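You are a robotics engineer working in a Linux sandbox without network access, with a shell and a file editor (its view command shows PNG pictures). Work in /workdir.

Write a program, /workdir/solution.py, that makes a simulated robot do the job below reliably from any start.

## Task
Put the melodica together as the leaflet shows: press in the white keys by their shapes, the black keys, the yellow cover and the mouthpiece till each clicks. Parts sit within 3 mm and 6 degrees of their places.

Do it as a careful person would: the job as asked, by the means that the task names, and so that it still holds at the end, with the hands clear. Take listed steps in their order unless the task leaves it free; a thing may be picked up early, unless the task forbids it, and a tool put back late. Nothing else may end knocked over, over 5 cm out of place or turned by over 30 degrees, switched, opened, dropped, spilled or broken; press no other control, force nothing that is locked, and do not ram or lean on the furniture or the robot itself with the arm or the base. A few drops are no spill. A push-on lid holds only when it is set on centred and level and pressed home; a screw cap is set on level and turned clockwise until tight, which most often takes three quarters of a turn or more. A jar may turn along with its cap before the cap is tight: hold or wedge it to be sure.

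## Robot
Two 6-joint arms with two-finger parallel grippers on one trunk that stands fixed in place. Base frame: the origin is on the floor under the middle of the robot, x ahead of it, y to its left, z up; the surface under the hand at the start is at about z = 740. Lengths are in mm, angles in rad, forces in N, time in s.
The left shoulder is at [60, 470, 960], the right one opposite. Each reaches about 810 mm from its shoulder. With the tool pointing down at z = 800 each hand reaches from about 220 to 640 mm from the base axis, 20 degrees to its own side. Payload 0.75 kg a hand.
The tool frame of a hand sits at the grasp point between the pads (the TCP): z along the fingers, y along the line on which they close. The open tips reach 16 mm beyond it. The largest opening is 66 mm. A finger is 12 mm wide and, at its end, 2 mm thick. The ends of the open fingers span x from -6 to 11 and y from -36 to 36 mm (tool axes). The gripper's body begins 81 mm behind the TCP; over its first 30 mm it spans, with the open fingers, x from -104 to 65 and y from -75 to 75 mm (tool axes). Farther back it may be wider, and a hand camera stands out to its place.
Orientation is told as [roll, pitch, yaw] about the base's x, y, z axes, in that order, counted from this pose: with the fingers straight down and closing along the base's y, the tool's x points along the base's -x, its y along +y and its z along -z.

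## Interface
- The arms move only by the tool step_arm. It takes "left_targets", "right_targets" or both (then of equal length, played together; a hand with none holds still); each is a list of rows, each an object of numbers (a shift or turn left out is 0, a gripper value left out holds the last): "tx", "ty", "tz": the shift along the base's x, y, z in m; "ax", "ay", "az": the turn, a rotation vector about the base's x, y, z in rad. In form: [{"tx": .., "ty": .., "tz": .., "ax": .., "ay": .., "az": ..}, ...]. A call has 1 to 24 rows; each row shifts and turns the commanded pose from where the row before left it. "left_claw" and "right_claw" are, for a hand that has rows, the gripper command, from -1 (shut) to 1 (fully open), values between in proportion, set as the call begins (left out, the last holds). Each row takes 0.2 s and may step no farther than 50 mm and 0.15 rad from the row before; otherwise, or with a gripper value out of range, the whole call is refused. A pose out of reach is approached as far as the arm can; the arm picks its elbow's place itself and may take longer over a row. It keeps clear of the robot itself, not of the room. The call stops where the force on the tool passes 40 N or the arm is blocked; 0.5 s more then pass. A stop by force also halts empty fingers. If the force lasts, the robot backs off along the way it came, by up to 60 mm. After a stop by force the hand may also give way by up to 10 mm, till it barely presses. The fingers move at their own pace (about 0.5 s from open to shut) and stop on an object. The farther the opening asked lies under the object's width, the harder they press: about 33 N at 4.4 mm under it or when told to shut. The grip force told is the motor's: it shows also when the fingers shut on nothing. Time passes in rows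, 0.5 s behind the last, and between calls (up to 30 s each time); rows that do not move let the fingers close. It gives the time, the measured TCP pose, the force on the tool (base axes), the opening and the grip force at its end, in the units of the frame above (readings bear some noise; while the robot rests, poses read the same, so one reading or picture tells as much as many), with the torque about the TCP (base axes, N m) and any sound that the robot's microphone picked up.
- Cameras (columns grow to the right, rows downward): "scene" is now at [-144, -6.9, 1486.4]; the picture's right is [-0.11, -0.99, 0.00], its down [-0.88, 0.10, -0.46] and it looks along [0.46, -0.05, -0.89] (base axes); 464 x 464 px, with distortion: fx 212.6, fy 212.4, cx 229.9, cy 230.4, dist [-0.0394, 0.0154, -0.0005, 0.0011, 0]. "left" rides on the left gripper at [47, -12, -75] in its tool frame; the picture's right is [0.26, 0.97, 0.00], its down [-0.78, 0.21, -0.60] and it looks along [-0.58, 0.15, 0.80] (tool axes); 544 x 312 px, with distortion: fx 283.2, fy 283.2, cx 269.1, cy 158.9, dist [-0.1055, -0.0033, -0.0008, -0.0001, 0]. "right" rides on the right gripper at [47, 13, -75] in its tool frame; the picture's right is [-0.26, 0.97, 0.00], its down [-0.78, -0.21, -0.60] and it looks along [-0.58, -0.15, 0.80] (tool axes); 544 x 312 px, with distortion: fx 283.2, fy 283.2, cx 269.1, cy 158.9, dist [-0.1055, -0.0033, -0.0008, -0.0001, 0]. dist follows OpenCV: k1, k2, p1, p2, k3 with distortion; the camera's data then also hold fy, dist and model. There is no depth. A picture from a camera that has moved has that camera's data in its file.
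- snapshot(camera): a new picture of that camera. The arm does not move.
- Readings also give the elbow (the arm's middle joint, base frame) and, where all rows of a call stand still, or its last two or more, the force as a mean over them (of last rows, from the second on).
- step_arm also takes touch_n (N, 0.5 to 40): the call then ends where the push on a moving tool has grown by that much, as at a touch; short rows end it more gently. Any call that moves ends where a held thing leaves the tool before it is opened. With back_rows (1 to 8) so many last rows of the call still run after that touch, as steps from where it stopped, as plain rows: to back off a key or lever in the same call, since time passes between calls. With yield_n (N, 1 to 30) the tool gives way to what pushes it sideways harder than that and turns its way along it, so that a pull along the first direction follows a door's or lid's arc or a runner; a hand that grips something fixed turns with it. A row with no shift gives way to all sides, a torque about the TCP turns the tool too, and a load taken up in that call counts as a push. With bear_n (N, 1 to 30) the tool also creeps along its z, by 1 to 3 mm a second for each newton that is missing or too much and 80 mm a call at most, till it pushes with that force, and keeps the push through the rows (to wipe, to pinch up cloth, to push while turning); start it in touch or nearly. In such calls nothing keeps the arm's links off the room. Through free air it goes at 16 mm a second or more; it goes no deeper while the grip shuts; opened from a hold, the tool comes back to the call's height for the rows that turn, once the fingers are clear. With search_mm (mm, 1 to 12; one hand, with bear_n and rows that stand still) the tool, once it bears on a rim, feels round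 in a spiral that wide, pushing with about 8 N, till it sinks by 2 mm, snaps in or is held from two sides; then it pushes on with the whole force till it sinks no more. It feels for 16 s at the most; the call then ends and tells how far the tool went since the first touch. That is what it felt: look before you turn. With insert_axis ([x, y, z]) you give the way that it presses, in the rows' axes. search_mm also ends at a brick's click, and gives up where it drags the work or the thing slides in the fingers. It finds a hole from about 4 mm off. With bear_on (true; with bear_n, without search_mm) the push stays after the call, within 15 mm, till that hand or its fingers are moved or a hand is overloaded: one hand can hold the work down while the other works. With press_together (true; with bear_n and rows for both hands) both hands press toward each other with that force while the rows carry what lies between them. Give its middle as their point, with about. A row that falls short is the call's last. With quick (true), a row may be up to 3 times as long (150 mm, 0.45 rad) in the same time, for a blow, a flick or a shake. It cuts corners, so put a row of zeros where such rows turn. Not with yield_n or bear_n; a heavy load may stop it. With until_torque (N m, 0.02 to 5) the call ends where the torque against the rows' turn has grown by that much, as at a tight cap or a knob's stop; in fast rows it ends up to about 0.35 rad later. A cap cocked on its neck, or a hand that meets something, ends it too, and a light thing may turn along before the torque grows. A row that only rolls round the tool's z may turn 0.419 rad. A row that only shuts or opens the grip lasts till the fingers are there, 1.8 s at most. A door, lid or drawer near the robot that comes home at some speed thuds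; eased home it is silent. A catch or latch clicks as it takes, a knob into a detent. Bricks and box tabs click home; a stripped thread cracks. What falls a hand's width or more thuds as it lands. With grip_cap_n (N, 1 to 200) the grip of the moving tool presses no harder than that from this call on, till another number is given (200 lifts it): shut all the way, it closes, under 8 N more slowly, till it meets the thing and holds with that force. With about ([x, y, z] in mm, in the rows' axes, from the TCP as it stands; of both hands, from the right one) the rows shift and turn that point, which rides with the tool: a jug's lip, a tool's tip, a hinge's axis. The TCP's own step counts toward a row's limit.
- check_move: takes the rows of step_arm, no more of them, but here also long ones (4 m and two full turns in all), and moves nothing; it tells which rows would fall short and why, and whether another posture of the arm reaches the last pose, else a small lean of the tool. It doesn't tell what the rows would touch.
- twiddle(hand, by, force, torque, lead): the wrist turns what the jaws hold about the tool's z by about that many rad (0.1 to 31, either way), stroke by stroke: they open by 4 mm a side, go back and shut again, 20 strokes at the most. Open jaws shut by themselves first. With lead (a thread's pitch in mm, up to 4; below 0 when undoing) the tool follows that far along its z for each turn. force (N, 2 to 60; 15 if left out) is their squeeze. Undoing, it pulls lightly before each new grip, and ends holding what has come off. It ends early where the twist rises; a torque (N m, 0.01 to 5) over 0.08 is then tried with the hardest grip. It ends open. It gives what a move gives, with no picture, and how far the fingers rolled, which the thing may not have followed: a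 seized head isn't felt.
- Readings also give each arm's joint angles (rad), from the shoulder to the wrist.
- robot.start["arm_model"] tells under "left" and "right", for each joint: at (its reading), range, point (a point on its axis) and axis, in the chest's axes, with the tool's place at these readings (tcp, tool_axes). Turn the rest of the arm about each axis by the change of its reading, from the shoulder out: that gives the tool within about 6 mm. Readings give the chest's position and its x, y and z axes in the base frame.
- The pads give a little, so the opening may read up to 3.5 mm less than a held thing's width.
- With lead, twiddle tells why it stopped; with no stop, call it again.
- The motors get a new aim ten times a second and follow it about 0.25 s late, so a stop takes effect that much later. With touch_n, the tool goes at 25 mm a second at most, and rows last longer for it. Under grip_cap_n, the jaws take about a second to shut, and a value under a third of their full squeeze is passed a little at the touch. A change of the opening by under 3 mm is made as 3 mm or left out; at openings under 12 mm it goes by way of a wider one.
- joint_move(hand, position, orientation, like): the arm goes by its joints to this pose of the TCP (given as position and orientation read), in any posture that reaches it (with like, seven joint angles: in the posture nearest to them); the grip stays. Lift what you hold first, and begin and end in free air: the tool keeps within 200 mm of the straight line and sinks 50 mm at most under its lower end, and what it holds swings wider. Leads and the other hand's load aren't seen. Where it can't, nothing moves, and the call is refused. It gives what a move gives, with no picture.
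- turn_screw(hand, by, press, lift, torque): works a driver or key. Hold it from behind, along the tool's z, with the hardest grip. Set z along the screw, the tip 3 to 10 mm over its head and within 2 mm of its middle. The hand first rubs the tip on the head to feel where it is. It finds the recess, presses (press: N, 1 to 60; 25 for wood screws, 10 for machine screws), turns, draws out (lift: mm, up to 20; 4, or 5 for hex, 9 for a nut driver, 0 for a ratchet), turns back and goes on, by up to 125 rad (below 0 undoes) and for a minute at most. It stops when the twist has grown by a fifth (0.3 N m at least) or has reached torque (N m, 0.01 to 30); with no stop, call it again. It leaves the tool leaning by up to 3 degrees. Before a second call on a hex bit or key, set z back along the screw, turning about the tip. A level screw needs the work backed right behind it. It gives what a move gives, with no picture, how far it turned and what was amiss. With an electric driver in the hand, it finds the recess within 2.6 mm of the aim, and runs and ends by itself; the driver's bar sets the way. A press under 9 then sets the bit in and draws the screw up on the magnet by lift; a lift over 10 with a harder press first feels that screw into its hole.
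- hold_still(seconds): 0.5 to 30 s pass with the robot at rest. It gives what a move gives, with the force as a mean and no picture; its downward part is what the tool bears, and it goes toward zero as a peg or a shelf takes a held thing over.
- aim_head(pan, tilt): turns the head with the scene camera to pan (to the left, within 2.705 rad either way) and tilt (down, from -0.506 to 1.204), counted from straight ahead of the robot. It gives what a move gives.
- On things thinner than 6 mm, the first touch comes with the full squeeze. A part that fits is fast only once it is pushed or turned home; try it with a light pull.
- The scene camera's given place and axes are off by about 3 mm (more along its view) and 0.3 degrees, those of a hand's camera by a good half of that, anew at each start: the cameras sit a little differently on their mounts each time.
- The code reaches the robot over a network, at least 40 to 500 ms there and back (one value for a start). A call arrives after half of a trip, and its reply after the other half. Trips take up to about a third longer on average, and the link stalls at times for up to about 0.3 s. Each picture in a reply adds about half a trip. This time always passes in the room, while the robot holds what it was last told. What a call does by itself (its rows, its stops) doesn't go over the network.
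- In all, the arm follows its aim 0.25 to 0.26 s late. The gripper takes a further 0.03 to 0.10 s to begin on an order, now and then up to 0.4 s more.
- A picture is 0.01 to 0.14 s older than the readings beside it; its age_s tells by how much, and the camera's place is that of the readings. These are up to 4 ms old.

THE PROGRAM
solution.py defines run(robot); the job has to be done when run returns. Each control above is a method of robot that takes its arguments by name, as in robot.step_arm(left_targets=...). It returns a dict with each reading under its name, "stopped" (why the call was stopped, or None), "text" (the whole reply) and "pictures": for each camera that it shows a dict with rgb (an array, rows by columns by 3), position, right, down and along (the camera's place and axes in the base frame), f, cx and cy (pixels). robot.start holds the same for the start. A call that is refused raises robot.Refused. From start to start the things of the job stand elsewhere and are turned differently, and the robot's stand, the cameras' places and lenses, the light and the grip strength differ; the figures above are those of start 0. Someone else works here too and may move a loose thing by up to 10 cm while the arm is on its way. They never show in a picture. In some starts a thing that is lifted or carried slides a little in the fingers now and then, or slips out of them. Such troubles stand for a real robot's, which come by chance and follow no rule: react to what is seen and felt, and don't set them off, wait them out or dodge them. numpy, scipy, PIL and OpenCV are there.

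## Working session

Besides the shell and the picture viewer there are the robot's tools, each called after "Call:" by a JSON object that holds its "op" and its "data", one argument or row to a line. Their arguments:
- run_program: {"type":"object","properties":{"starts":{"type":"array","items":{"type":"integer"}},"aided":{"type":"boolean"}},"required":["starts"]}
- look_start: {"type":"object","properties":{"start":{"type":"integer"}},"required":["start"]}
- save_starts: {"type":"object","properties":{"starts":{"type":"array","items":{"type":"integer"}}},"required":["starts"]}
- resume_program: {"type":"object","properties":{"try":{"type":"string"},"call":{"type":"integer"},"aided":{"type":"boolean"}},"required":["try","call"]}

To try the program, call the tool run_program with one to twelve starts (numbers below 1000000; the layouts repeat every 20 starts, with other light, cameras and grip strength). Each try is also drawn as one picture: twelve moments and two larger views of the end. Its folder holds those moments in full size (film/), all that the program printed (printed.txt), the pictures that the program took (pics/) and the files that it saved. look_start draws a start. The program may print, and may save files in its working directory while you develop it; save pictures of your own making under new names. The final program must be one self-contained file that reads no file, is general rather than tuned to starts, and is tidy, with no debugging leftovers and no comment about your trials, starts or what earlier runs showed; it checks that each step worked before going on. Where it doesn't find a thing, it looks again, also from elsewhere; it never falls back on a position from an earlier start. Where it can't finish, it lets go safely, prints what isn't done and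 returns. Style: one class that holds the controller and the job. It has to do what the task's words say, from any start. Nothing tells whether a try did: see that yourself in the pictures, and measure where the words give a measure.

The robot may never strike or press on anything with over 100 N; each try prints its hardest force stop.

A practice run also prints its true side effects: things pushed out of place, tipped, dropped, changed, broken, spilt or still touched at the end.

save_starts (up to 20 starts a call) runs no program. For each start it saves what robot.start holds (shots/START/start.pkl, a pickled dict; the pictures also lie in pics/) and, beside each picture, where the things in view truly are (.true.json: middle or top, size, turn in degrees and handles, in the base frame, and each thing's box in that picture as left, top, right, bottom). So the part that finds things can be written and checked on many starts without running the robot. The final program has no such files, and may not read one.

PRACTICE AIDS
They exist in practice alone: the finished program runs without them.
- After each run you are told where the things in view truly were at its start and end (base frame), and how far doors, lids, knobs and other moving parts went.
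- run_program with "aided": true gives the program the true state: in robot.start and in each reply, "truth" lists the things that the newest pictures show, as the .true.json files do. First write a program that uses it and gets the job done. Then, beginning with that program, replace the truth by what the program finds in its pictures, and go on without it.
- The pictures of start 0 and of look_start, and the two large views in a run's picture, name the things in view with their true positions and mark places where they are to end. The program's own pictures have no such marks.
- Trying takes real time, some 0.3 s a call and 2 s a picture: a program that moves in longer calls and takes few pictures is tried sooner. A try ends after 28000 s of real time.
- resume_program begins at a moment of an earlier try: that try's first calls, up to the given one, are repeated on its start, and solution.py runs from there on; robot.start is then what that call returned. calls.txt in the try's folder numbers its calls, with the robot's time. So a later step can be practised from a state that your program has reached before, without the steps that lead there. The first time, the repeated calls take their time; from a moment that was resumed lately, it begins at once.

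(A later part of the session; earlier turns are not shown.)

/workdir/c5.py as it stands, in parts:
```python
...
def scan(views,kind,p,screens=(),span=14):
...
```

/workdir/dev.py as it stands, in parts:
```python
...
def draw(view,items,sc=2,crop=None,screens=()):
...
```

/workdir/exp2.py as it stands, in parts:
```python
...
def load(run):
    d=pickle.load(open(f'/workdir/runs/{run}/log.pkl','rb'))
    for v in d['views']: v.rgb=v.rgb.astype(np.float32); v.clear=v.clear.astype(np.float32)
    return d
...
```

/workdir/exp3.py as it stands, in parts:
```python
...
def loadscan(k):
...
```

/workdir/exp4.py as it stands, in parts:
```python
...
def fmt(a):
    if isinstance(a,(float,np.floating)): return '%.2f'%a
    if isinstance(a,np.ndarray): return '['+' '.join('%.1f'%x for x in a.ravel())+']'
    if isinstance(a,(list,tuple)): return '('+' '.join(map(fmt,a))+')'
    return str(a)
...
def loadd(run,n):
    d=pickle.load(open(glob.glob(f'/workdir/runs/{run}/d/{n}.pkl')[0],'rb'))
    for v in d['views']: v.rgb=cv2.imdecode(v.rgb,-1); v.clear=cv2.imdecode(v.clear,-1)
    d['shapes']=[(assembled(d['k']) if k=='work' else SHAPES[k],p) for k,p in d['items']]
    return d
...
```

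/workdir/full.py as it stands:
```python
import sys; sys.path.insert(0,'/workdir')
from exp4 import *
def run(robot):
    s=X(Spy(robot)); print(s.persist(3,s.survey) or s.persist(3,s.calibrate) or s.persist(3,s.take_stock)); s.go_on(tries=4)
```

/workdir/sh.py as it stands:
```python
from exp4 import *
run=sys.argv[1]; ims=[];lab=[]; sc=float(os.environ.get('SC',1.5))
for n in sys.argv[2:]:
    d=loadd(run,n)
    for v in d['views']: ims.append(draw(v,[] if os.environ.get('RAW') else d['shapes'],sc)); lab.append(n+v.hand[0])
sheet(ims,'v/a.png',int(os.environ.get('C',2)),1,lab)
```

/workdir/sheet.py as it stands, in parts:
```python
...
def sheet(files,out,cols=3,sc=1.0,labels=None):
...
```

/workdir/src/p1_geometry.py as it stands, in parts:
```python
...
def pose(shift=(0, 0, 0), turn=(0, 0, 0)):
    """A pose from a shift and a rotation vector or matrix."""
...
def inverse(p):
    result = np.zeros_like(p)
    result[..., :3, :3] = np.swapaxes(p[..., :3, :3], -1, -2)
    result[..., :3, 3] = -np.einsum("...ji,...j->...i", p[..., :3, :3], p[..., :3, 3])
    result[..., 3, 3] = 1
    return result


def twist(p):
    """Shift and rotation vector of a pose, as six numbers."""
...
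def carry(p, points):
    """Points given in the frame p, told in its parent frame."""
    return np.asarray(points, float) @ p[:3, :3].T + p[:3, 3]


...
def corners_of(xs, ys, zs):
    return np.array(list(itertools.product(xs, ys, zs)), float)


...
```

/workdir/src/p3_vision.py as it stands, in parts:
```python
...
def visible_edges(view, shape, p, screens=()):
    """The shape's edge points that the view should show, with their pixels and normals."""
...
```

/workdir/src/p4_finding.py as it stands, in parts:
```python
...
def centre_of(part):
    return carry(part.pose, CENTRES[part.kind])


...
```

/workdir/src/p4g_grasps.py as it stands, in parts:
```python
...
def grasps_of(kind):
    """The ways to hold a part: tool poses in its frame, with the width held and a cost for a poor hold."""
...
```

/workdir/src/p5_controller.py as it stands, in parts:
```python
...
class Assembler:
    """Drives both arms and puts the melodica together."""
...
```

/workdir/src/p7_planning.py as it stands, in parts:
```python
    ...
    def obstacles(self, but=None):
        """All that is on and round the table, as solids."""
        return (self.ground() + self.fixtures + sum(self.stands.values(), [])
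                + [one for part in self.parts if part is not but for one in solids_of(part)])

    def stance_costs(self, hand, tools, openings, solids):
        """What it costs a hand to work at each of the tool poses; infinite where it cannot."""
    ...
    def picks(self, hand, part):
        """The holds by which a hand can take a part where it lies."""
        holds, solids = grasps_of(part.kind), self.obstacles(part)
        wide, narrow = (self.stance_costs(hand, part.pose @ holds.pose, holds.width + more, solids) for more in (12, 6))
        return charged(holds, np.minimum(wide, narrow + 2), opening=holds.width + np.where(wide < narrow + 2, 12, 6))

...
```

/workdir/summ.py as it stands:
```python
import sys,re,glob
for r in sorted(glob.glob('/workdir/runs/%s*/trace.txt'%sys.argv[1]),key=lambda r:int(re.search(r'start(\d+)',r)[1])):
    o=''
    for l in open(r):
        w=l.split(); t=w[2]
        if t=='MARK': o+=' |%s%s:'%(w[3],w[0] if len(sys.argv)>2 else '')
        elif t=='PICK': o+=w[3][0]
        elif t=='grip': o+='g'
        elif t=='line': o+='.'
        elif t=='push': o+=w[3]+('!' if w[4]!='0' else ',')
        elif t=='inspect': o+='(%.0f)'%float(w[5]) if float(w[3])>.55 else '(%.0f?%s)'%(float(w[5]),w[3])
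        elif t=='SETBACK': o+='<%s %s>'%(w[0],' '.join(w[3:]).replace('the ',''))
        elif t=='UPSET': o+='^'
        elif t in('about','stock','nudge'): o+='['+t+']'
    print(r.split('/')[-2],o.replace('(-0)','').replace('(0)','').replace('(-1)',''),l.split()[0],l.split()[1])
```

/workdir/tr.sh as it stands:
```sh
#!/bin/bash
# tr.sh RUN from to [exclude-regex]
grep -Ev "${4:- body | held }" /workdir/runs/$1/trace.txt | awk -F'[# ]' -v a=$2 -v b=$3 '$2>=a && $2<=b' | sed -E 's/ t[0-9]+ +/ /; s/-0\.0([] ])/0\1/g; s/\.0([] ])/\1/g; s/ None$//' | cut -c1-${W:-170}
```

Call:
{"op": "run_program", "data": {
  "starts": [0,1,3,7],
  "aided": true
}}

```text
start 0: the program ran to its end; ended at 1046 s after 827 calls; force stops 0; side effects: none; picture: runs/027_start0/film.png
truly, at the start (base frame, mm): melodica body middle [430.0, -65.0, 758.0], turned -94.0 degrees; white melodica key middle [348.0, -378.0, 758.0], turned -90.0 degrees; white melodica key middle [348.0, -243.0, 758.0], turned -90.0 degrees; white melodica key middle [488.0, -333.0, 758.0], turned -90.0 degrees; white melodica key middle [373.0, -497.0, 750.0], turned 67.0 degrees; white melodica key middle [348.0, -288.0, 758.0], turned -90.0 degrees; white melodica key middle [488.0, -378.0, 758.0], turned -90.0 degrees; white melodica key middle [488.0, -243.0, 758.0], turned -90.0 degrees; white melodica key middle [348.0, -333.0, 758.0], turned -90.0 degrees; white melodica key middle [505.0, -489.0, 753.0], turned 12.0 degrees; white melodica key middle [488.0, -288.0, 758.0], turned -90.0 degrees; black melodica key middle [612.0, 443.0, 748.0], turned 76.0 degrees; black melodica key middle [567.0, 380.0, 762.0], turned -58.0 degrees; black melodica key middle [288.0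, 209.0, 745.0], turned 2.0 degrees; black melodica key middle [531.0, 143.0, 745.0], turned 113.0 degrees; black melodica key middle [703.0, 405.0, 749.0], turned 40.0 degrees
truly, at the end (base frame, mm): melodica body middle [406.0, -79.0, 758.0], turned -93.0 degrees; white melodica key middle [395.0, -132.0, 766.0], turned -94.0 degrees; white melodica key middle [403.0, -3.0, 766.0], turned -93.0 degrees; white melodica key middle [396.0, -111.0, 766.0], turned -93.0 degrees; white melodica key middle [404.0, 18.0, 766.0], turned -94.0 degrees; white melodica key middle [398.0, -89.0, 765.0], turned -93.0 degrees; white melodica key middle [399.0, -68.0, 766.0], turned -93.0 degrees; white melodica key middle [402.0, -25.0, 766.0], turned -93.0 degrees; white melodica key middle [401.0, -46.0, 765.0], turned -93.0 degrees; white melodica key middle [394.0, -153.0, 766.0], turned -93.0 degrees; white melodica key middle [392.0, -175.0, 765.0], turned -93.0 degrees; black melodica key middle [420.0, -101.0, 770.0], turned -93.0 degrees; black melodica key middle [426.0, 6.0, 770.0], turned -93.0 degrees; black melodica key middle [423.0, -58.0, 770.0], turned -93.0 degrees; black melodica key middle [421.0, -80.0, 770.0], turned -93.0 degrees; black melodica key middle [703.0, 405.0, 749.0], turned 40.0 degrees
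None
Stopped: no such part is within reach. Not in place: 2 x black key, 1 x cover, 1 x mouthpiece.

start 1: the program ran to its end; ended at 1628 s after 1041 calls; force stops 0; side effects: none; picture: runs/027_start1/film.png
truly, at the start (base frame, mm): melodica body middle [453.0, -18.0, 758.0], turned -90.0 degrees; white melodica key middle [329.0, -365.0, 758.0], turned -91.0 degrees; white melodica key middle [417.0, -183.0, 750.0], turned -90.0 degrees; white melodica key middle [470.0, -321.0, 758.0], turned -91.0 degrees; white melodica key middle [335.0, -430.0, 758.0], turned -95.0 degrees; white melodica key middle [330.0, -275.0, 758.0], turned -91.0 degrees; white melodica key middle [469.0, -366.0, 758.0], turned -91.0 degrees; white melodica key middle [471.0, -231.0, 758.0], turned -91.0 degrees; white melodica key middle [330.0, -320.0, 758.0], turned -91.0 degrees; white melodica key middle [620.0, -394.0, 750.0], turned 146.0 degrees; white melodica key middle [470.0, -276.0, 758.0], turned -91.0 degrees; black melodica key middle [428.0, 423.0, 763.0], turned -95.0 degrees; black melodica key middle [424.0, 378.0, 763.0], turned -95.0 degrees; black melodica key middle [420.0, 334.0, 763.0], turned -95.0 degrees; black melodica key middle [435.0, 196.0, 745.0], turned 5.0 degrees; black melodica key middle [557.0, 439.0, 749.0], turned 84.0 degrees
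truly, at the end (base frame, mm): melodica body middle [434.0, -16.0, 758.0], turned -89.0 degrees; white melodica key middle [428.0, -70.0, 765.0], turned -89.0 degrees; white melodica key middle [426.0, -5.0, 766.0], turned -89.0 degrees; white melodica key middle [428.0, -113.0, 765.0], turned -89.0 degrees; white melodica key middle [425.0, 81.0, 765.0], turned -89.0 degrees; white melodica key middle [428.0, -91.0, 766.0], turned -89.0 degrees; white melodica key middle [427.0, -27.0, 766.0], turned -89.0 degrees; white melodica key middle [426.0, 38.0, 766.0], turned -89.0 degrees; white melodica key middle [426.0, 16.0, 766.0], turned -89.0 degrees; white melodica key middle [425.0, 59.0, 766.0], turned -89.0 degrees; white melodica key middle [427.0, -48.0, 766.0], turned -89.0 degrees; black melodica key middle [448.0, 71.0, 770.0], turned -89.0 degrees; black melodica key middle [448.0, 49.0, 770.0], turned -89.0 degrees; black melodica key middle [451.0, -80.0, 770.0], turned -89.0 degrees; black melodica key middle [450.0, -15.0, 770.0], turned -89.0 degrees; black melodica key middle [451.0, -101.0, 770.0], turned -89.0 degrees
None
Stopped: the body was not found. Not in place: 1 x mouthpiece.

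start 3: the program ran to its end; ended at 1883 s after 1055 calls; force stops 1, the hardest at 45 N; side effects: none; picture: runs/027_start3/film.png
truly, at the start (base frame, mm): melodica body middle [453.0, -18.0, 758.0], turned -90.0 degrees; white melodica key middle [319.0, -360.0, 758.0], turned -92.0 degrees; white melodica key middle [324.0, -225.0, 758.0], turned -92.0 degrees; white melodica key middle [460.0, -320.0, 758.0], turned -92.0 degrees; white melodica key middle [318.0, -405.0, 758.0], turned -92.0 degrees; white melodica key middle [322.0, -270.0, 758.0], turned -92.0 degrees; white melodica key middle [459.0, -365.0, 758.0], turned -92.0 degrees; white melodica key middle [464.0, -230.0, 758.0], turned -92.0 degrees; white melodica key middle [321.0, -315.0, 758.0], turned -92.0 degrees; white melodica key middle [403.0, -495.0, 750.0], turned 95.0 degrees; white melodica key middle [462.0, -275.0, 758.0], turned -92.0 degrees; black melodica key middle [443.0, 423.0, 750.0], turned -175.0 degrees; black melodica key middle [398.0, 357.0, 763.0], turned -92.0 degrees; black melodica key middle [396.0, 312.0, 763.0], turned -92.0 degrees; black melodica key middle [437.0, 190.0, 745.0], turned 65.0 degrees; black melodica key middle [527.0, 420.0, 750.0], turned 87.0 degrees
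truly, at the end (base frame, mm): melodica body middle [430.0, -16.0, 758.0], turned -89.0 degrees; white melodica key middle [423.0, -70.0, 766.0], turned -89.0 degrees; white melodica key middle [421.0, 59.0, 766.0], turned -89.0 degrees; white melodica key middle [424.0, -113.0, 765.0], turned -89.0 degrees; white melodica key middle [420.0, 80.0, 766.0], turned -89.0 degrees; white melodica key middle [424.0, -92.0, 766.0], turned -89.0 degrees; white melodica key middle [422.0, -27.0, 766.0], turned -89.0 degrees; white melodica key middle [421.0, 37.0, 765.0], turned -89.0 degrees; white melodica key middle [422.0, 16.0, 766.0], turned -89.0 degrees; white melodica key middle [422.0, -6.0, 766.0], turned -89.0 degrees; white melodica key middle [423.0, -49.0, 766.0], turned -89.0 degrees; black melodica key middle [446.0, -38.0, 770.0], turned -89.0 degrees; black melodica key middle [445.0, 5.0, 770.0], turned -89.0 degrees; black melodica key middle [444.0, 70.0, 770.0], turned -89.0 degrees; black melodica key middle [445.0, -16.0, 770.0], turned -89.0 degrees; black melodica key middle [446.0, -81.0, 770.0], turned -89.0 degrees
None
All parts are in place.

start 7: the program ran to its end; ended at 1417 s after 954 calls; force stops 0; side effects: none; picture: runs/027_start7/film.png
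truly, at the start (base frame, mm): melodica body middle [503.0, -32.0, 758.0], turned -92.0 degrees; white melodica key middle [422.0, -462.0, 758.0], turned -94.0 degrees; white melodica key middle [429.0, -313.0, 758.0], turned 91.0 degrees; white melodica key middle [565.0, -428.0, 758.0], turned -94.0 degrees; white melodica key middle [419.0, -507.0, 758.0], turned -94.0 degrees; white melodica key middle [428.0, -373.0, 758.0], turned -94.0 degrees; white melodica key middle [561.0, -472.0, 758.0], turned -94.0 degrees; white melodica key middle [571.0, -338.0, 758.0], turned -94.0 degrees; white melodica key middle [425.0, -418.0, 758.0], turned -94.0 degrees; white melodica key middle [469.0, -587.0, 750.0], turned 70.0 degrees; white melodica key middle [568.0, -383.0, 758.0], turned -94.0 degrees; black melodica key middle [389.0, 338.0, 745.0], turned 83.0 degrees; black melodica key middle [505.0, 254.0, 748.0], turned 179.0 degrees; black melodica key middle [562.0, 209.0, 763.0], turned -91.0 degrees; black melodica key middle [561.0, 164.0, 763.0], turned -91.0 degrees; black melodica key middle [545.0, 407.0, 745.0], turned -75.0 degrees
truly, at the end (base frame, mm): melodica body middle [482.0, -41.0, 758.0], turned -92.0 degrees; white melodica key middle [475.0, -8.0, 766.0], turned -92.0 degrees; white melodica key middle [475.0, -30.0, 766.0], turned -92.0 degrees; white melodica key middle [476.0, 13.0, 766.0], turned -92.0 degrees; white melodica key middle [477.0, 56.0, 766.0], turned -92.0 degrees; white melodica key middle [477.0, 35.0, 766.0], turned -92.0 degrees; white melodica key middle [472.0, -116.0, 766.0], turned -92.0 degrees; white melodica key middle [472.0, -137.0, 766.0], turned -92.0 degrees; white melodica key middle [473.0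, -94.0, 765.0], turned -92.0 degrees; white melodica key middle [474.0, -51.0, 766.0], turned -92.0 degrees; white melodica key middle [474.0, -73.0, 766.0], turned -92.0 degrees; black melodica key middle [498.0, -41.0, 770.0], turned -92.0 degrees; black melodica key middle [498.0, -20.0, 770.0], turned -92.0 degrees; black melodica key middle [499.0, 23.0, 770.0], turned -92.0 degrees; black melodica key middle [500.0, 45.0, 770.0], turned -92.0 degrees; black melodica key middle [497.0, -63.0, 770.0], turned -92.0 degrees
None
Stopped: no such part is within reach. Not in place: 1 x black key, 1 x cover, 1 x mouthpiece.
```

```bash
cd /workdir; python summ.py 027 x
```

```text
027_start0 [stock] |0#113:Lg..7,12,(7)12,17! |1#158:Mg.....7,12! |2#193:Rg............7,12! |3#237:Lg...7,12,(6)12! |4#280:Mg.....7,12! |5#313:Mg...7,12! |6#344:Rg..........7,12! |7#384:Lg.....7,(6)12! |8#430:Mggg..7,12! |9#492:Rg...7,12,(6)12! |10#535:bg....7,.(5)12! |11#582:bg...............7,12,(4)12!(1) |12#645:bgg..7,(4)12! |13#704:bgg...7,(4)12! |14#770:bgg.7,12,(6)12! |15#825:<#825 no such part is within reach> |15#825:<#825 no such part is within reach> |15#825:<#825 no such part is within reach> |15#825:<#825 no such part is within reach> |15#825: #825 t1039
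027_start1 [stock] |0#115:Lgg..7,12,(6)12! |1#173:Mgg....7,12! |2#220:Rg...7,12! |3#254:Lg..7,12,(7)12!(1) |4#296:Mg..7,12! |5#328:Mg....7,12! |6#361:Rg..7,12! |7#391:Lg...7,12,(6)12! |8#432:Mg..7,12! |9#462:Rg....7,12,(5)12! |10#505:bg.......7,12! |11#545:bg..................7,12!(8)12,17,23,30,(8?0.55)12,17,23,30, |12#634:bg.........7,12,12,17,(1)12!(1) |13#690:bgg....7,(4)12! |14#753:b<#758 part is not where it was> |14#758:[about]bgg..7,(3)12! |15#826:bg<#847 part is not where it was> |15#847:g..7,12,(6)12!(1) |16#897:bgg..7,(5)12! |17#954:cg...7,(2)12,17!(2) |18#998:mg.....<#1028 body is not where it was> |18#1030:<#1033 body was not found> |18#1033:<#1034 body was not found> |18#1034:<#1035 body was not found> |18#1035: #1035 t1610
027_start3 [stock] |0#110:Lgg.......7,12,.7,12,17,...7,12,17,23,.7,12,17,23,^30,<#190 part did not find its seat> |0#191:<#195 part has shifted in fingers> |0#195:gg..7,12,(5)12! |1#258:Mg<#272 part has shifted in fingers> |1#272:g....7,(5)12! |2#326:Rg..7,12! |3#359:Lg..7,12,(6)12! |4#400:Mg....7,12! |5#432:Mg..7,12! |6#462:Rg..7,12! |7#495:Lg....7,(4)12! |8#537:Mg...7,12! |9#568:Rg..7,12,(6)12! |10#608:bg..7,12,17! |11#641:bg....7,12!(1) |12#674:bg..7,12,17,(2)12!(1) |13#715:bgg.......7,12,(4)12!(1) |14#780:bgg..7,(5)12! |15#838:bgg...7,(5)12! |16#897:bgggg..7,(4)12!(1) |17#985:cg....7,12!(1) |18#1017:mg..7,12! |19#1053: #1053 t1875
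027_start7 [stock] |0#115:Lgg..7,12,(7)12,17! |1#176:Mgg..7,12!(1) |2#224:Rgg..7,(4)12!(1) |3#284:Lgg......7,12,(7)12,17! |4#349:Mg......7,12!(1) |5#391:Mg..7,12! |6#422:Rg..7,12! |7#452:Lg..7,(5)12! |8#491:Mg..7,12! |9#521:Rg..7,12,(6)12! |10#561:bg...........7,12,(2)12!(1) |11#615:bg.......7,(7)12!(1) |12#664:b<#669 part is not where it was> |12#669:[about]bgg....7,(4)12!(1) |13#745:bgg...........................7,12,(6)12!(1) |14#841:bgg..7,(5)12!(1) |15#897:bgg..7,(4)12! |16#952:<#952 no such part is within reach> |16#952:<#952 no such part is within reach> |16#952:<#952 no such part is within reach> |16#952:<#952 no such part is within reach> |16#952: #952 t1408
```

```bash
cd /workdir; python -c "
import cv2
I=cv2.imread('runs/027_start3/film.png'); print(I.shape)"; ls runs/027_start3/film | head -20
```

```text
(1000, 1280, 3)
00_0s.png
01_44s.png
02_108s.png
03_174s.png
04_284s.png
05_438s.png
06_672s.png
07_828s.png
08_1023s.png
09_1260s.png
10_1553s.png
11_1883s.png
```

View /workdir/runs/027_start3/film.png

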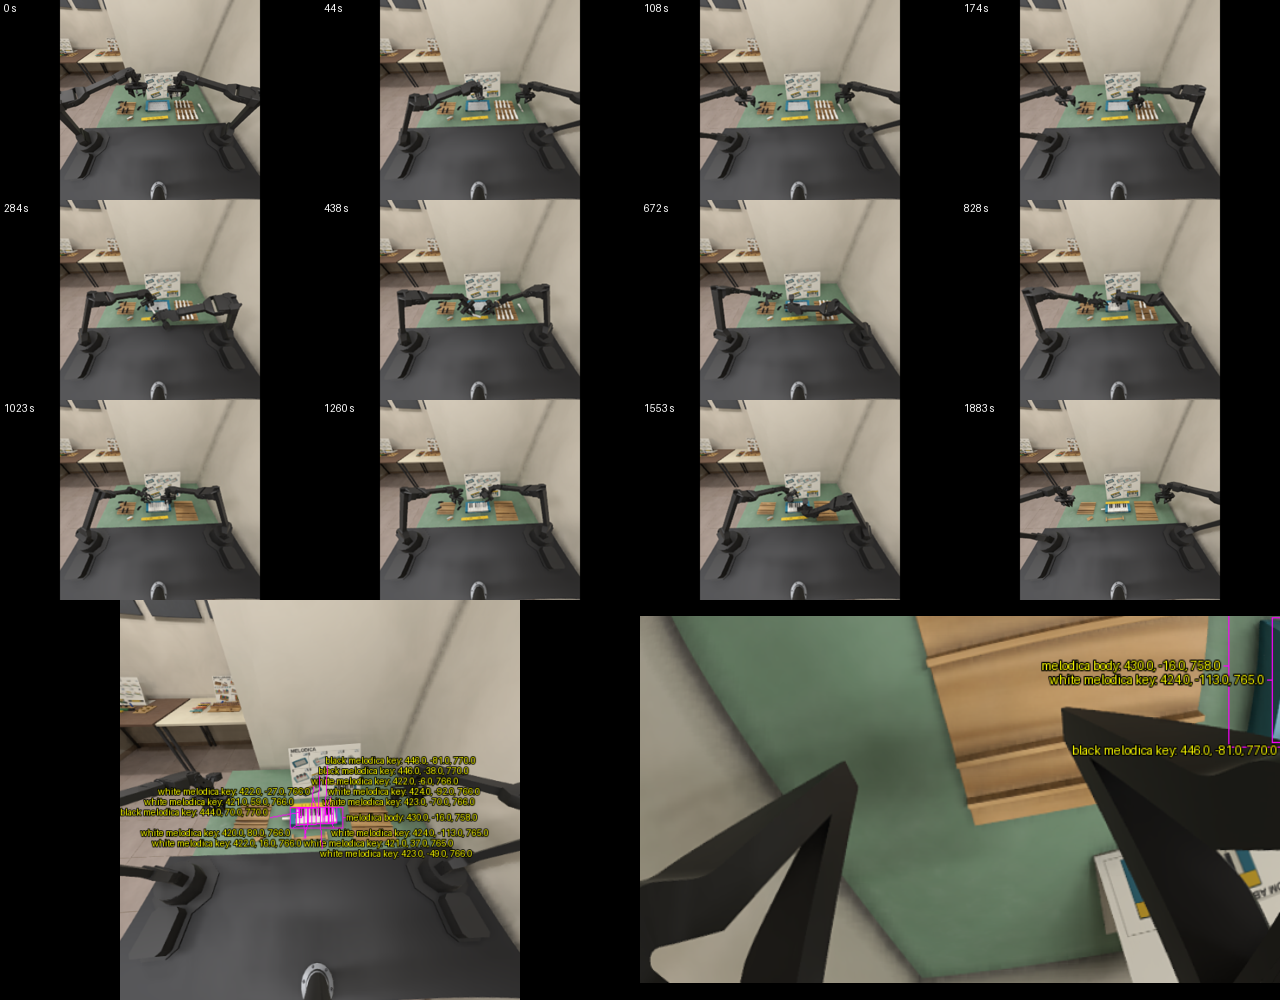

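```bash
cd /workdir && W=110 ./tr.sh 027_start3 108 200 | paste - - | cut -c1-220; grep -A3 "^#18[6-9] " runs/027_start3/texts.txt | grep -i "stop\|force" | head
```

```text
#110 stock	#110 MARK 0 cpu 24.76
#110 PICK L right [322.9 -409.3 763.5] [0 0 1] 11.47 ([-2.7 49 4.7] [0 -0.5 -0.9]) ([0 -49 7.3] [0 0 -1])	#113 take right 0.90 68 12.60 [0.1 0.1 -0.2 0.1 -0.2 -0.5]
#116 take right 0.84 141 22.40 [0.3 0 -0.5 -0.2 -0.4 -0.4]	#119 grip [-0.3 -0.1 0.3 0.1 0.2 -0.1] 13.90 14.85
#121 CHAIN right 10.39 ([-2.7 49.2 4.3] [0 -0.5 -0.9]) ([0 -49 7.3] [0 0 -1])	#127 take left 0.92 53 8.04 [-0.2 0 -0.3 -0.1 -0.3 0.2]
#130 take left 0.93 75 14.27 [0.2 0 -1 -0.4 -1 0.2]	#133 grip [-0.3 0.2 0.5 0 0.4 -0.2] 19.40 20.30
#136 CHAIN left 7.08 ([-0.1 -49.9 5.8] [0 0 -1])	#142 off (41.33 1.46) [1.3 -0.3 40 -2.1 -0.4 0.1]
#145 off (18.23 1.41) [-0.7 1.2 18.2 0 -0.3 -0.1]	#145 line 18.23 1.41 14.50
#146 line 14.42 1.15 14.50	#147 line 14.59 0.71 9.09
#148 line 11.16 1.87 14.50	#149 line 11.62 1.11 14.50
#152 off (15.24 1.59) [-0.8 1.3 14.7 0.8 0.1 0]	#152 line 15.24 1.59 14.50
#153 line 14.25 0.31 8.75	#156 off (8.92 0.38) [0.2 -0.1 8.8 0.2 -0.2 -0.2]
#157 push 7 0 [0.2 0 -1.1]	#158 push 12 0 [0.4 0 -0.4]
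#160 off (9.14 0.50) [0.3 -0.2 8.9 0.4 -0.2 -0.2]	#160 line 9.14 0.50 7.50
#163 off (8.54 0.27) [0.2 0 8.4 0.2 -0.1 -0.1]	#164 push 7 0 [0.3 0.1 -1.1]
#165 push 12 0 [0.4 0.1 -1]	#166 push 17 0 [0.6 0.3 -1]
#168 off (8.44 0.49) [0.3 0.2 8.2 0.3 -0.3 -0.2]	#168 line 8.44 0.49 14.50
#169 line 15.75 1.30 14.50	#170 line 15.32 0.80 9.82
#173 off (10.20 0.63) [-0.3 -0.6 9.9 0.5 0.1 0.1]	#174 push 7 0 [-0.5 -0.8 -2]
#175 push 12 0 [-0.6 -0.8 -2]	#176 push 17 0 [-0.2 -0.5 -1.7]
#177 push 23 0 [-0.5 -0.3 -2]	#179 off (8.93 0.80) [0.3 -0.7 8.5 0.7 0.3 -0.3]
#179 line 8.93 0.80 7.50	#182 off (8.37 0.87) [0.3 0.7 8.2 0.2 0 -0.2]
#183 push 7 0 [0.3 0 -0.3]	#184 push 12 0 [0.4 -0.1 0.3]
#185 push 17 0 [0.4 -0.1 -0.3]	#186 push 23 0 [0.3 -0.1 -0.3]
#187 UPSET stopped in row 6 (left hand): the force on the tool passed its limit at 45 N (the readings are from	#187 push 30 0 [0.4 0 -0.3] stopped in row 6 (left hand): the force on the tool passed its limit at 45 N (the
#189 off (8.75 0.77) [0.3 0.5 8.3 0.7 -0.1 -0.2]	#190 SETBACK the part did not find its seat
#191 MARK 0 cpu 31.49	#191 CHAIN left 9.41 ([0 -50.1 5.2] [0 0 -1])
#195 off (40.89 1.44) [-0.6 1.3 40.9 0 0.3 0.1]	#195 SETBACK the part has shifted in the fingers
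#195 MARK 0 cpu 32.09	#195 CHAIN left 15.41 ([0 -50.6 4.7] [0 0 -1]) ([2.7 13.6 6] [0.9 -0.5 0]) ([0 -25.8 7.3] [0 0 -1])
```

```bash
cd /workdir && cat > c7.py <<'E'
from exp4 import *
def loadst(run,n):
    s=Assembler.__new__(Assembler); vars(s).update(pickle.load(open(f'/workdir/runs/{run}/st/{n}.pkl','rb'))); s.reading=dict(left_width=66,right_width=66); return s
if __name__=='__main__':
  for run,n in zip(sys.argv[1::2],sys.argv[2::2]):
    s=loadst(run,n); print(run,'body',fmt(s.body[:3,3]),[fmt(r.pose[:2,3]) for r in s.racks])
    for p in s.parts:
        print(p.kind,fmt(centre_of(p)),'up',fmt(p.pose[2,:3]),'len',fmt(p.pose[:3,1]),'%.2f'%p.share,[(len(h.cost),fmt(h.cost.min(initial=99))) for h in (s.picks(hand,p) for hand in HANDS)])
E
python c7.py 027_start0 825 027_start7 952
```

```text
027_start0 body [405.7 -77.4 740.2] ['[419.0 -331.4]', '[588.5 344.9]']
mouthpiece [365.8 181.2 756.7] up [-0.0 0.1 1.0] len [0.8 0.6 0.1] 0.95 [(308, '0.54'), (0, '99.00')]
cover [268.7 2.0 759.6] up [0.0 0.0 1.0] len [1.0 -0.1 0.0] 0.81 [(247, '0.90'), (229, '1.26')]
black [706.1 407.6 747.6] up [0.9 -0.0 -0.3] len [0.6 -0.8 -0.0] 0.84 [(0, '99.00'), (0, '99.00')]
black [620.4 262.3 757.6] up [-0.6 0.1 0.8] len [0.3 0.9 0.1] 0.79 [(0, '99.00'), (0, '99.00')]
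027_start7 body [482.4 -33.9 740.1] ['[501.2 -415.7]', '[607.1 239.4]']
cover [372.7 -36.0 761.1] up [-0.0 0.0 1.0] len [1.0 -0.1 0.0] 0.88 [(149, '1.30'), (230, '0.73')]
mouthpiece [412.0 224.0 758.0] up [-0.0 0.2 1.0] len [1.0 -0.2 0.2] 0.92 [(394, '0.49'), (0, '99.00')]
black [703.9 301.5 747.5] up [1.0 -0.1 -0.2] len [0.3 -0.9 -0.1] 0.81 [(0, '99.00'), (0, '99.00')]
```

```bash
cd /workdir && cat > c8.py <<'E'
from exp4 import *
run=sys.argv[1]
for n in sys.argv[2:]:
    d=loadd(run,n); h=d['views'][0].hand; seat=JOB[d['k']][1]; T=inverse(d['body']@seat)@d['tools'][h]; kind,p=d['items'][0]
    w=d['views'][0].opening
    print(n,'part',fmt(twist(inverse(d['body']@seat)@p)*U),'tip',fmt(carry(T,TIP)),'corners z',fmt(carry(T,corners_of((-1.3,8.2),(-w/2-1,w/2+1),[15.4]))[:,2]),'x',fmt(carry(T,corners_of([3.4],(-w/2,w/2),[15.4]))[:,0]),'axis',fmt(T[:3,2]*10),fmt(T[:3,0]*10),w)
E
python c8.py 027_start3 145 152 156 160 163 168 179 182 189 195; python c8.py 021_start0 141 144 153 156 173 176 187 293 303 317;  SC=1.7 python sh.py 027_start3 168
```

```text
145 part [-0.7 1.2 18.2 0.0 -0.3 -0.1] tip [-0.8 -49.0 23.4] corners z [23.3 23.3 23.4 23.4] x [-10.5 8.9] axis [0.0 0.1 -10.0] [-0.0 10.0 0.1] 19.4
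152 part [-0.8 1.3 14.7 0.8 0.1 -0.0] tip [-0.8 -49.0 19.1] corners z [19.2 19.0 19.3 19.1] x [-10.5 8.9] axis [-0.1 0.1 -10.0] [-0.0 10.0 0.1] 19.4
156 part [0.2 -0.1 8.8 0.2 -0.2 -0.2] tip [0.0 -50.4 13.6] corners z [13.6 13.5 13.7 13.6] x [-9.7 9.7] axis [-0.0 0.1 -10.0] [-0.0 10.0 0.1] 19.4
160 part [0.3 -0.2 8.9 0.4 -0.2 -0.2] tip [0.1 -50.5 13.5] corners z [13.5 13.4 13.6 13.5] x [-9.6 9.8] axis [-0.0 0.1 -10.0] [0.0 10.0 0.1] 19.4
163 part [0.2 0.0 8.4 0.2 -0.1 -0.1] tip [0.1 -50.2 13.4] corners z [13.5 13.3 13.5 13.4] x [-9.6 9.8] axis [-0.1 0.0 -10.0] [-0.0 10.0 0.0] 19.4
168 part [0.3 0.2 8.2 0.3 -0.3 -0.2] tip [0.1 -50.2 12.8] corners z [12.8 12.7 12.9 12.8] x [-9.6 9.8] axis [-0.1 0.1 -10.0] [0.0 10.0 0.1] 19.4
179 part [0.3 -0.7 8.5 0.7 0.3 -0.3] tip [0.1 -51.0 12.8] corners z [13.0 12.7 13.0 12.7] x [-9.6 9.8] axis [-0.2 0.0 -10.0] [-0.0 10.0 0.0] 19.4
182 part [0.3 0.7 8.2 0.2 0.0 -0.2] tip [0.1 -49.6 13.0] corners z [13.2 12.9 13.1 12.9] x [-9.6 9.8] axis [-0.1 -0.1 -10.0] [-0.0 10.0 -0.1] 19.4
189 part [0.3 0.5 8.3 0.7 -0.1 -0.2] tip [0.1 -49.6 12.8] corners z [12.9 12.7 12.9 12.7] x [-9.6 9.8] axis [-0.1 -0.0 -10.0] [-0.0 10.0 -0.0] 19.4
195 part [-0.6 1.3 40.9 -0.0 0.3 0.1] tip [-0.4 -49.3 45.5] corners z [45.8 45.4 45.7 45.3] x [-10.1 9.3] axis [-0.2 -0.1 -10.0] [-0.1 10.0 -0.1] 19.4
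141 part [-0.2 -0.5 8.7 0.4 0.2 0.1] tip [-0.3 -18.0 15.9] corners z [13.7 13.4 18.5 18.2] x [-9.8 9.3] axis [-0.1 5.1 -8.6] [0.0 8.6 5.1] 19.1
144 part [-0.3 -0.6 8.7 0.5 0.3 0.4] tip [-0.3 -18.0 15.9] corners z [13.7 13.3 18.5 18.1] x [-9.9 9.2] axis [-0.2 5.1 -8.6] [-0.0 8.6 5.1] 19.1
153 part [-0.2 0.1 8.6 0.2 0.5 0.3] tip [-0.2 -17.3 16.0] corners z [13.8 13.4 18.6 18.1] x [-9.7 9.4] axis [-0.2 5.0 -8.6] [0.0 8.6 5.0] 19.1
156 part [-0.3 0.2 8.5 0.2 0.7 0.6] tip [-0.2 -17.3 15.9] corners z [13.7 13.2 18.5 18.0] x [-9.7 9.4] axis [-0.3 5.0 -8.6] [-0.0 8.6 5.0] 19.1
173 part [-0.1 -0.3 8.6 0.3 0.5 0.2] tip [-0.2 -17.8 15.9] corners z [13.7 13.3 18.5 18.1] x [-9.7 9.4] axis [-0.2 5.1 -8.6] [0.0 8.6 5.1] 19.1
176 part [-0.2 -0.4 8.6 0.3 0.7 0.2] tip [-0.2 -17.8 15.9] corners z [13.7 13.3 18.5 18.1] x [-9.7 9.4] axis [-0.2 5.1 -8.6] [0.0 8.6 5.1] 19.1
187 part [-0.2 0.4 8.7 0.3 0.3 0.3] tip [-0.3 -17.2 15.9] corners z [13.7 13.4 18.4 18.1] x [-9.8 9.3] axis [-0.2 4.9 -8.7] [-0.0 8.7 4.9] 19.1
293 part [-0.2 -1.0 8.7 0.2 0.4 0.6] tip [-0.1 -18.8 15.8] corners z [13.6 13.4 18.3 18.0] x [-9.6 9.5] axis [-0.1 4.9 -8.7] [0.0 8.7 4.9] 19.1
303 part [-0.3 -0.0 8.6 0.3 0.4 0.5] tip [-0.1 -17.9 15.9] corners z [13.7 13.4 18.4 18.0] x [-9.7 9.4] axis [-0.2 4.9 -8.7] [0.0 8.7 4.9] 19.1
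317 part [0.3 0.4 5.9 0.6 0.2 -0.0] tip [0.3 -17.5 13.4] corners z [11.2 10.9 16.0 15.7] x [-9.2 9.9] axis [-0.1 5.0 -8.6] [0.1 8.6 5.0] 19.1
```

View /workdir/v/a.png

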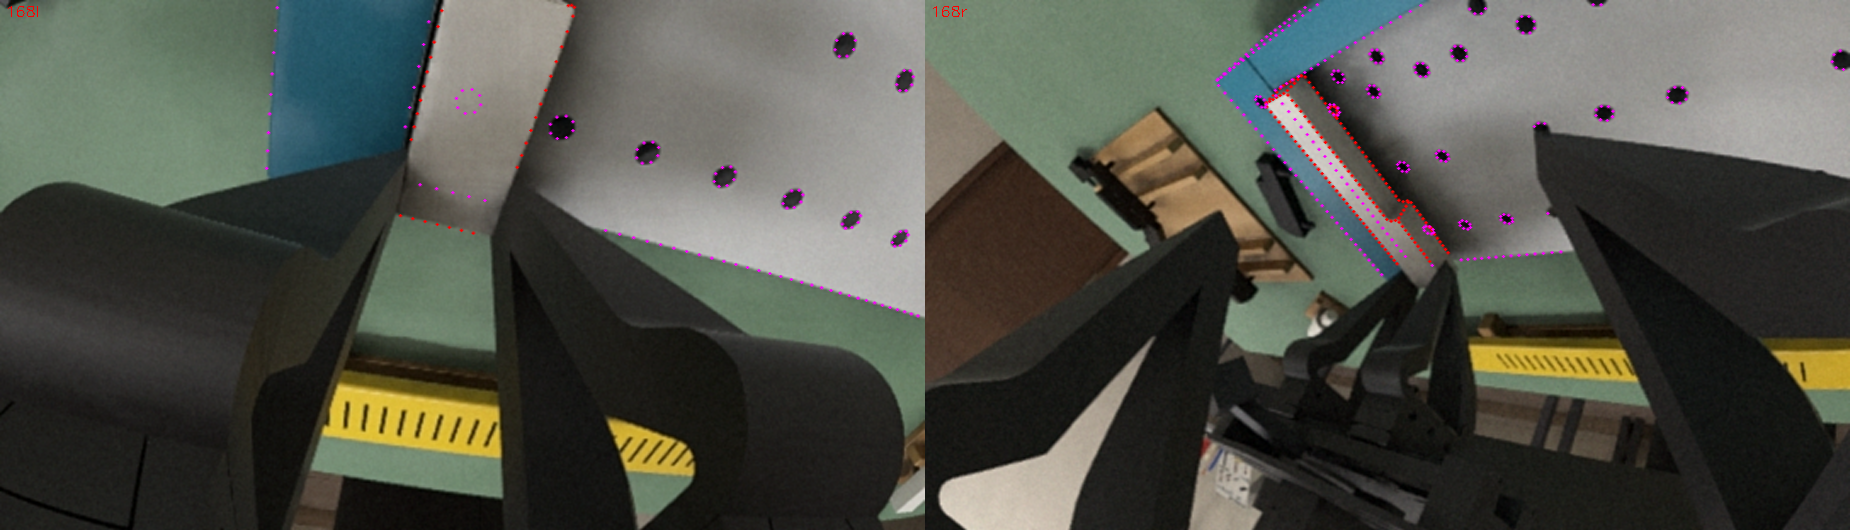

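```bash
cd /workdir && cat src/p4_finding.py | sed -n 1,241p
```

```text
# ---------------------------------------------------------------- finding things

TABLE_DEPTH = 660.0
MAT_COLOUR = np.array([102.0, 123.0, 101.0])


def tints(rgb):
    """How green and how warm each colour is, whatever its brightness."""
    red, green, blue = np.moveaxis(np.log(rgb + np.float32(5)), -1, 0)
    return 2 * green - red - blue, red - blue


def balance(images):
    """The gains that give the green mat its usual colour in a camera's pictures."""
    rgb = np.vstack([image[::3, ::3].reshape(-1, 3) for image in images])
    green, warm = tints(rgb)
    mat = rgb[(green > 0.28) & (np.abs(warm) < 0.4) & (rgb[:, 1] > 50)]
    return MAT_COLOUR / np.median(mat, 0) if len(mat) > 100 else np.ones(3)


def materials(view):
    """A mask for each colour that things here have."""
    green, warm = tints(cv2.GaussianBlur(view.rgb, (0, 0), 0.6))
    value = view.rgb.max(2)
    masks = dict(mat=(green > 0.2) & (np.abs(warm) < 0.33) & (value > 35),
                 teal=(warm < -0.45) & (value > 40),
                 yellow=(warm > 0.6) & (green > 0.52) & (value > 60),
                 wood=(warm > 0.33) & (green < 0.45) & (value > 35),
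                 pale=(green < 0.2) & (np.abs(warm) < 0.3) & (value > 72),
                 dark=(green < 0.22) & (np.abs(warm) < 0.36) & (value <= 72))
    return {name: mask * view.clear for name, mask in masks.items()}


def patches(mask):
    """The pixels of each connected patch of a mask, the largest patch first."""
    _, labels, stats, _ = cv2.connectedComponentsWithStats(mask.astype(np.uint8))
    return [np.argwhere(labels == i + 1)[:, ::-1] for i in np.argsort(-stats[1:, 4]) if stats[i + 1, 4] >= 30]


def rectangle(points, z):
    """Pose, with x along the longer side, and half sizes of the smallest rectangle round points."""
    middle, size, angle = cv2.minAreaRect(points[:, :2].astype(np.float32))
    return flat_pose(*middle, z, (angle + 90 * (size[0] < size[1])) * DEG), np.sort(size)[::-1] / 2


def flat_poses(xs, ys, z, yaws):
    """All the upright poses on a grid."""
    grid = np.array(list(itertools.product(xs, ys, [z], yaws)))
    poses = np.tile(np.eye(4), (len(grid), 1, 1))
    poses[:, :3, :3], poses[:, :3, 3] = rotations(2, grid[:, 3]), grid[:, :3]
    return poses


def spread_out(poses, points):
    """The same points carried to each of the poses."""
    return np.einsum("nij,kj->nki", poses[:, :3, :3], np.asarray(points, float)) + poses[:, None, :3, 3]


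def find_mat(views, z):
    """The table's top: its pose, with x leading away from the robot, and its half sizes."""
    pieces = [on_level(view, pixels, z) for view in views
              for pixels in patches(cv2.morphologyEx(materials(view)["mat"], cv2.MORPH_OPEN, disc(2)))]
    pieces = [points for points in pieces if norm(points.mean(0) - pieces[0].mean(0)) < 800]
    if not pieces:
        return None
    p, half = rectangle(np.vstack(pieces), z)
    unseen = max(TABLE_DEPTH / 2 - half[1], 0)
    return Record(pose=flat_pose(*p[:3, 3], yaw_of(p) % np.pi - np.pi / 2) @ pose((-unseen, 0, 0)),
                  half=half[::-1] + (unseen, 0))


def find_body(view, z):
    """Where the body stands, but for which way round."""
    masks = materials(view)
    for pixels in patches(cv2.morphologyEx(masks["teal"], cv2.MORPH_CLOSE, disc(1))):
        p, half = rectangle(on_level(view, pixels, z + BODY_Z / 2), z)
        if 120 < half[0] < 170 and 55 < half[1] < 110:
            return p
    return None


def find_leaflet(view, mat):
    """The pose at which the leaflet's white margin stands out best from the mat."""
    masks = materials(view)

    def rim(inset):
        sides = [(0, side * (211 - inset), z) for side in (1, -1) for z in range(10, 150, 10)]
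        return carry(LEAFLET_LEAN, sides + [(0, y, inset) for y in range(-200, 201, 10)])

    best = mat.pose
    for span, turn in ((260, 0.3), (24, 0.06)):
        steps = np.linspace(-span, span, 33 if span > 50 else 13)
        poses = best @ flat_poses(steps, steps, 0, np.linspace(-turn, turn, 9))
        inner, outer = (pixels_of(view, spread_out(poses, rim(inset))) for inset in (7, -9))
        merit = (sample(masks["pale"], inner) * (0.2 + sample(masks["mat"], outer))).sum(1)
        best = poses[merit.argmax()]
    return best


def occupancy(views, points, ground, screens):
    """For each material, the share of the views of each point that show it there."""
    counts = collections.defaultdict(lambda: np.zeros(len(points), np.float32))
    seen = np.zeros(len(points), np.float32)
    for view in views:
        near = np.flatnonzero(((points - view.pose[:3, 3]) ** 2).sum(1) < 430 ** 2)
        pixels = pixels_of(view, points[near])
        shown = sample(view.clear * silhouette(view, ground) * (1 - grown(silhouette(view, screens), 3)), pixels) > 0.99
        seen[near[shown]] += 1
        for name, mask in materials(view).items():
            counts[name][near[shown]] += sample(mask, pixels[shown])
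    return {name: count / np.maximum(seen, 1) for name, count in counts.items()}


def clumps(points, gap):
    """The groups into which gaps of this size divide the points, the largest first."""
    if not len(points):
        return []
    tree = cKDTree(points)
    _, labels = connected_components(tree.sparse_distance_matrix(tree, gap, output_type="coo_matrix"), directed=False)
    return [points[labels == label] for label in np.argsort(-np.bincount(labels))]


def best_views(views, points, count):
    """The views that show most of the points from near by, and from different sides."""
    rays = np.array([view.pose[:3, 3] for view in views]) - points.mean(0)
    merit = np.array([sample(view.clear, pixels_of(view, points)).mean() for view in views]) ** 2 \
        / np.maximum(norm(rays, axis=1), 200) * (norm(rays, axis=1) < 460)
    chosen = []
    while len(chosen) < count and merit.max() > 0:
        chosen.append(merit.argmax())
        merit *= np.minimum(norm(unit(rays) - unit(rays[chosen[-1]]), axis=1) / 0.7, 1)
    return [views[i] for i in chosen]


def find_rack(views, wood, z):
    """The rack that explains a clump of wood-coloured points best."""
    tree, middle = cKDTree(wood[:, :2]), rectangle(wood, z)[0]
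    steps = np.linspace(-24, 24, 7)
    views, best = best_views(views, wood[::20], 5), None
    for shape, turn in itertools.product((WHITE_RACK, BLACK_RACK), (0, np.pi / 2)):
        length, width, _ = shape.corners.max(0) - 3
        poses = middle @ flat_poses(steps, steps, 0, turn + np.linspace(-0.24, 0.24, 7))
        inner = spread_out(poses, corners_of(np.linspace(-length, length, 12), np.linspace(-width, width, 12), [0]))
        start = poses[np.minimum(tree.query(inner[..., :2])[0], 8).sum(1).argmin()]
        fit = fit_edges(views, shape, start, stiffness((10, 10, 0.5), (0.2, 0.2, 5)), (12, 8, 5, 3, 2))
        if best is None or fit.share > best.share:
            best = Record(shape=shape, pose=fit.pose, share=fit.share)
    return best


def main_bar(points, length, width):
    """Which of the points make up the fullest straight bar, and its pose with y along it."""
    centres = points[::len(points) // 80 + 1]
    offsets = (points - centres[:, None])[None] @ rotations(2, np.arange(24) * np.pi / 24)[:, None]
    within = (np.abs(offsets[..., 0]) < length / 2 + 2) & (np.abs(offsets[..., 1]) < width)
    fullness = (within * (1 - (offsets[..., 1] / width) ** 2) ** 4).sum(-1)
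    within = within[np.unravel_index(fullness.argmax(), fullness.shape)]
    mean = points[within].mean(0)
    along = np.linalg.svd((points[within] - mean) * [1, 1, 0.7], full_matrices=False)[2][0]
    across = unit(np.cross(along, UP) + 1e-9)
    ends = np.percentile((points[within] - mean) @ along, (1, 99))
    return within, pose(mean + along * ends.mean(), np.c_[across, along, np.cross(across, along)]), np.ptp(ends)


def ways_to_lie(kind, bar, rolls):
    """Poses of a part that lies along a bar, either way round and rolled by so many degrees."""
    lengthwise = pose(turn=np.pi / 2 * UP * (1 - LENGTHWISE[kind])) @ pose(-CENTRES[kind])
    return [bar @ pose(turn=turn * UP) @ pose(turn=(0, roll * DEG, 0)) @ lengthwise
            for turn in (0, np.pi)[:1 if kind == "cover" else 2] for roll in rolls if not roll or kind != "mouthpiece"]


def best_fit(views, guesses, solids):
    """Which of the guesses, each a kind and a pose, the views bear out best when it is refined."""
    fits = [Record(kind=kind, pose=p, failures=0) for kind, p in guesses]
    for reaches, count, keep in (((9, 5), 3, 6), ((6, 3), 5, 3), ((3, 2, 2), 5, 1)):
        for fit in fits:
            shape = SHAPES[fit.kind]
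            corners = carry(fit.pose, shape.corners)
            screens = [one for one in solids[1:] if count > 3 and outside(one, corners).min() < 25]
            prior = stiffness(6, (0.1, 1, 8) if fit.kind == "cover" else 12)
            vars(fit).update(vars(fit_edges(views[:count], shape, fit.pose, prior, reaches, screens)))
            sunk = -min(outside(one, carry(fit.pose, shape.points)).min() for one in solids[:1] + screens)
            odds = fit.share + 0.015 * fit.pose[2, 2] - 0.025 * np.clip(sunk - 1.5, 0, 8)
            fit.merit = (odds - 0.3) * fit.count / (fit.count + 100)
        fits = sorted(fits, key=lambda fit: -fit.merit)[:keep]
    return fits[0]


def part_along(views, kinds, bar, solids):
    """The part of one of these kinds that lies along a bar, the usual ways to lie being tried first."""
    fits = []
    usual, odd = ((0, 90, 270), (45, 135, 180, 225, 315)) if kinds == ["black"] else ((0, 180), (45, 90, 270, 315))
    for rolls, slides in ((usual, [0]), (odd, [0]), (usual, (-14, 14))):
        fits.append(best_fit(views, [(kind, p) for kind in kinds for slide in slides
                                     for p in ways_to_lie(kind, bar @ pose((0, slide, 0)), rolls)], solids))
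        if fits[-1].share > 0.82:
            break
    return max(fits, key=lambda fit: fit.merit)


def find_parts(views, cells, shares, solids):
    """The loose parts among the cells. The first of the solids is the table, the others lie on it."""
    parts = []
    for material, kinds, length, width in (("yellow", ["cover"], 268, 22), ("dark", ["black"], 66, 14),
                                           ("pale", [*TAIL, "mouthpiece"], 112, 14)):
        for points in clumps(cells[shares[material] > 0.72], 7)[:24]:
            for _ in range(5):
                if len(points) < 24:
                    break
                within, bar, extent = main_bar(points, length, width)
                near = best_views(views, points[within], 5)
                if extent < length / 3 or not near:
                    break
                part = part_along(near, kinds, bar, solids)
                if part.share > 0.55 and part.count > 50:
                    parts.append(part)
                    outline = carry(part.pose, SHAPES[part.kind].points)
                    own = cKDTree(outline * [1, 1, 0.4]).query(points * [1, 1, 0.4])[0] < 0.8 * width
                    within = own if own[within].mean() > 0.5 else own | within
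                points = points[~within]
    distinct = []
    for part in sorted(parts, key=lambda part: -part.merit):
        if not any(overlap(part, other) for other in distinct):
            distinct.append(part)
    return distinct


def solids_of(part):
    return [placed(one, part.pose) for one in SHAPES[part.kind].solids]


def centre_of(part):
    return carry(part.pose, CENTRES[part.kind])


def overlap(part, other):
    """Whether two parts take up much the same room."""
    points = carry(part.pose, SHAPES[part.kind].points)
    return np.mean(np.min([outside(one, points) for one in solids_of(other)], 0) < 2.5) > 0.35
```

```bash
cd /workdir && cat > c9.py <<'E'
from c7 import *
cases=[]
for run,n in (('027_start0',825),('027_start7',952)):
    s=loadst(run,n); cases+=[(run,s,p) for p in s.parts if p.kind=='black']
for k,xy in ((11,(556,285)),(15,(201,274))):
    s,d=loadscan(k); p=min(s.parts,key=lambda p:norm(centre_of(p)[:2]-xy)); s.parts=[q for q in s.parts if q is p or q.kind in STANDS]; cases.append((k,s,p))
if __name__=='__main__':
  ims=[]
  for k,s,p in cases:
    print(k,fmt(centre_of(p)),'up',fmt(p.pose[2,:3]),'len',fmt(p.pose[:3,1]))
    d=pickle.load(open(f'runs/{k}/scan.pkl' if isinstance(k,str) else f'runs/020_start{k}/scan.pkl','rb'))
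    v=max(d['views'],key=lambda v:len(visible_edges(v,SHAPES['black'],p.pose).points)/norm(v.pose[:3,3]-p.pose[:3,3])**2)
    ims.append(draw(v,[(SHAPES['black'],p.pose)],2,(380,300)))
    H=grasps_of('black'); sol=s.obstacles(p)
    for lean in (0,10,20,30):
        row=[]
        for yaw in (0,10,20,30,45):
            c=np.concatenate([s.stance_costs('left',p.pose@H.pose@pose(TIP,(a*lean*DEG,0,b*yaw*DEG))@pose(-TIP),H.width+10+yaw/5,sol)+H.cost for a in (1,-1) for b in (1,-1)])
            row.append(c.min())
        print('   lean',lean,fmt(np.array(row)))
  sheet(ims,'v/a.png',5,1,[str(c[0]) for c in cases])
E
python c9.py
```

```text
027_start0 [706.1 407.6 747.6] up [0.9 -0.0 -0.3] len [0.6 -0.8 -0.0]
   lean 0 [inf inf inf inf inf]
   lean 10 [9.0 9.1 9.3 14.1 inf]
   lean 20 [3.3 4.4 7.1 9.9 inf]
   lean 30 [4.2 3.1 3.6 5.2 9.2]
027_start0 [620.4 262.3 757.6] up [-0.6 0.1 0.8] len [0.3 0.9 0.1]
   lean 0 [inf inf inf inf 8.0]
   lean 10 [inf inf inf 6.3 3.1]
   lean 20 [inf inf 9.4 4.9 2.5]
   lean 30 [16.9 8.8 7.0 4.1 1.7]
027_start7 [703.9 301.5 747.5] up [1.0 -0.1 -0.2] len [0.3 -0.9 -0.1]
   lean 0 [inf inf inf inf inf]
   lean 10 [inf inf inf inf inf]
   lean 20 [14.1 7.5 8.5 11.2 inf]
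   lean 30 [16.8 6.7 4.8 5.6 8.2]
11 [556.0 284.9 750.5] up [1.0 -0.0 0.0] len [-0.0 1.0 -0.0]
   lean 0 [inf inf 7.9 6.1 9.7]
   lean 10 [inf inf 8.0 5.9 9.9]
   lean 20 [inf 16.5 10.2 9.1 11.4]
   lean 30 [inf inf inf inf inf]
15 [200.6 274.1 744.5] up [1.0 -0.0 0.0] len [-0.4 -0.9 -0.0]
   lean 0 [inf inf inf inf inf]
   lean 10 [inf inf inf inf 18.7]
   lean 20 [inf 12.0 6.9 4.8 4.6]
   lean 30 [inf inf 9.0 6.9 3.6]
```

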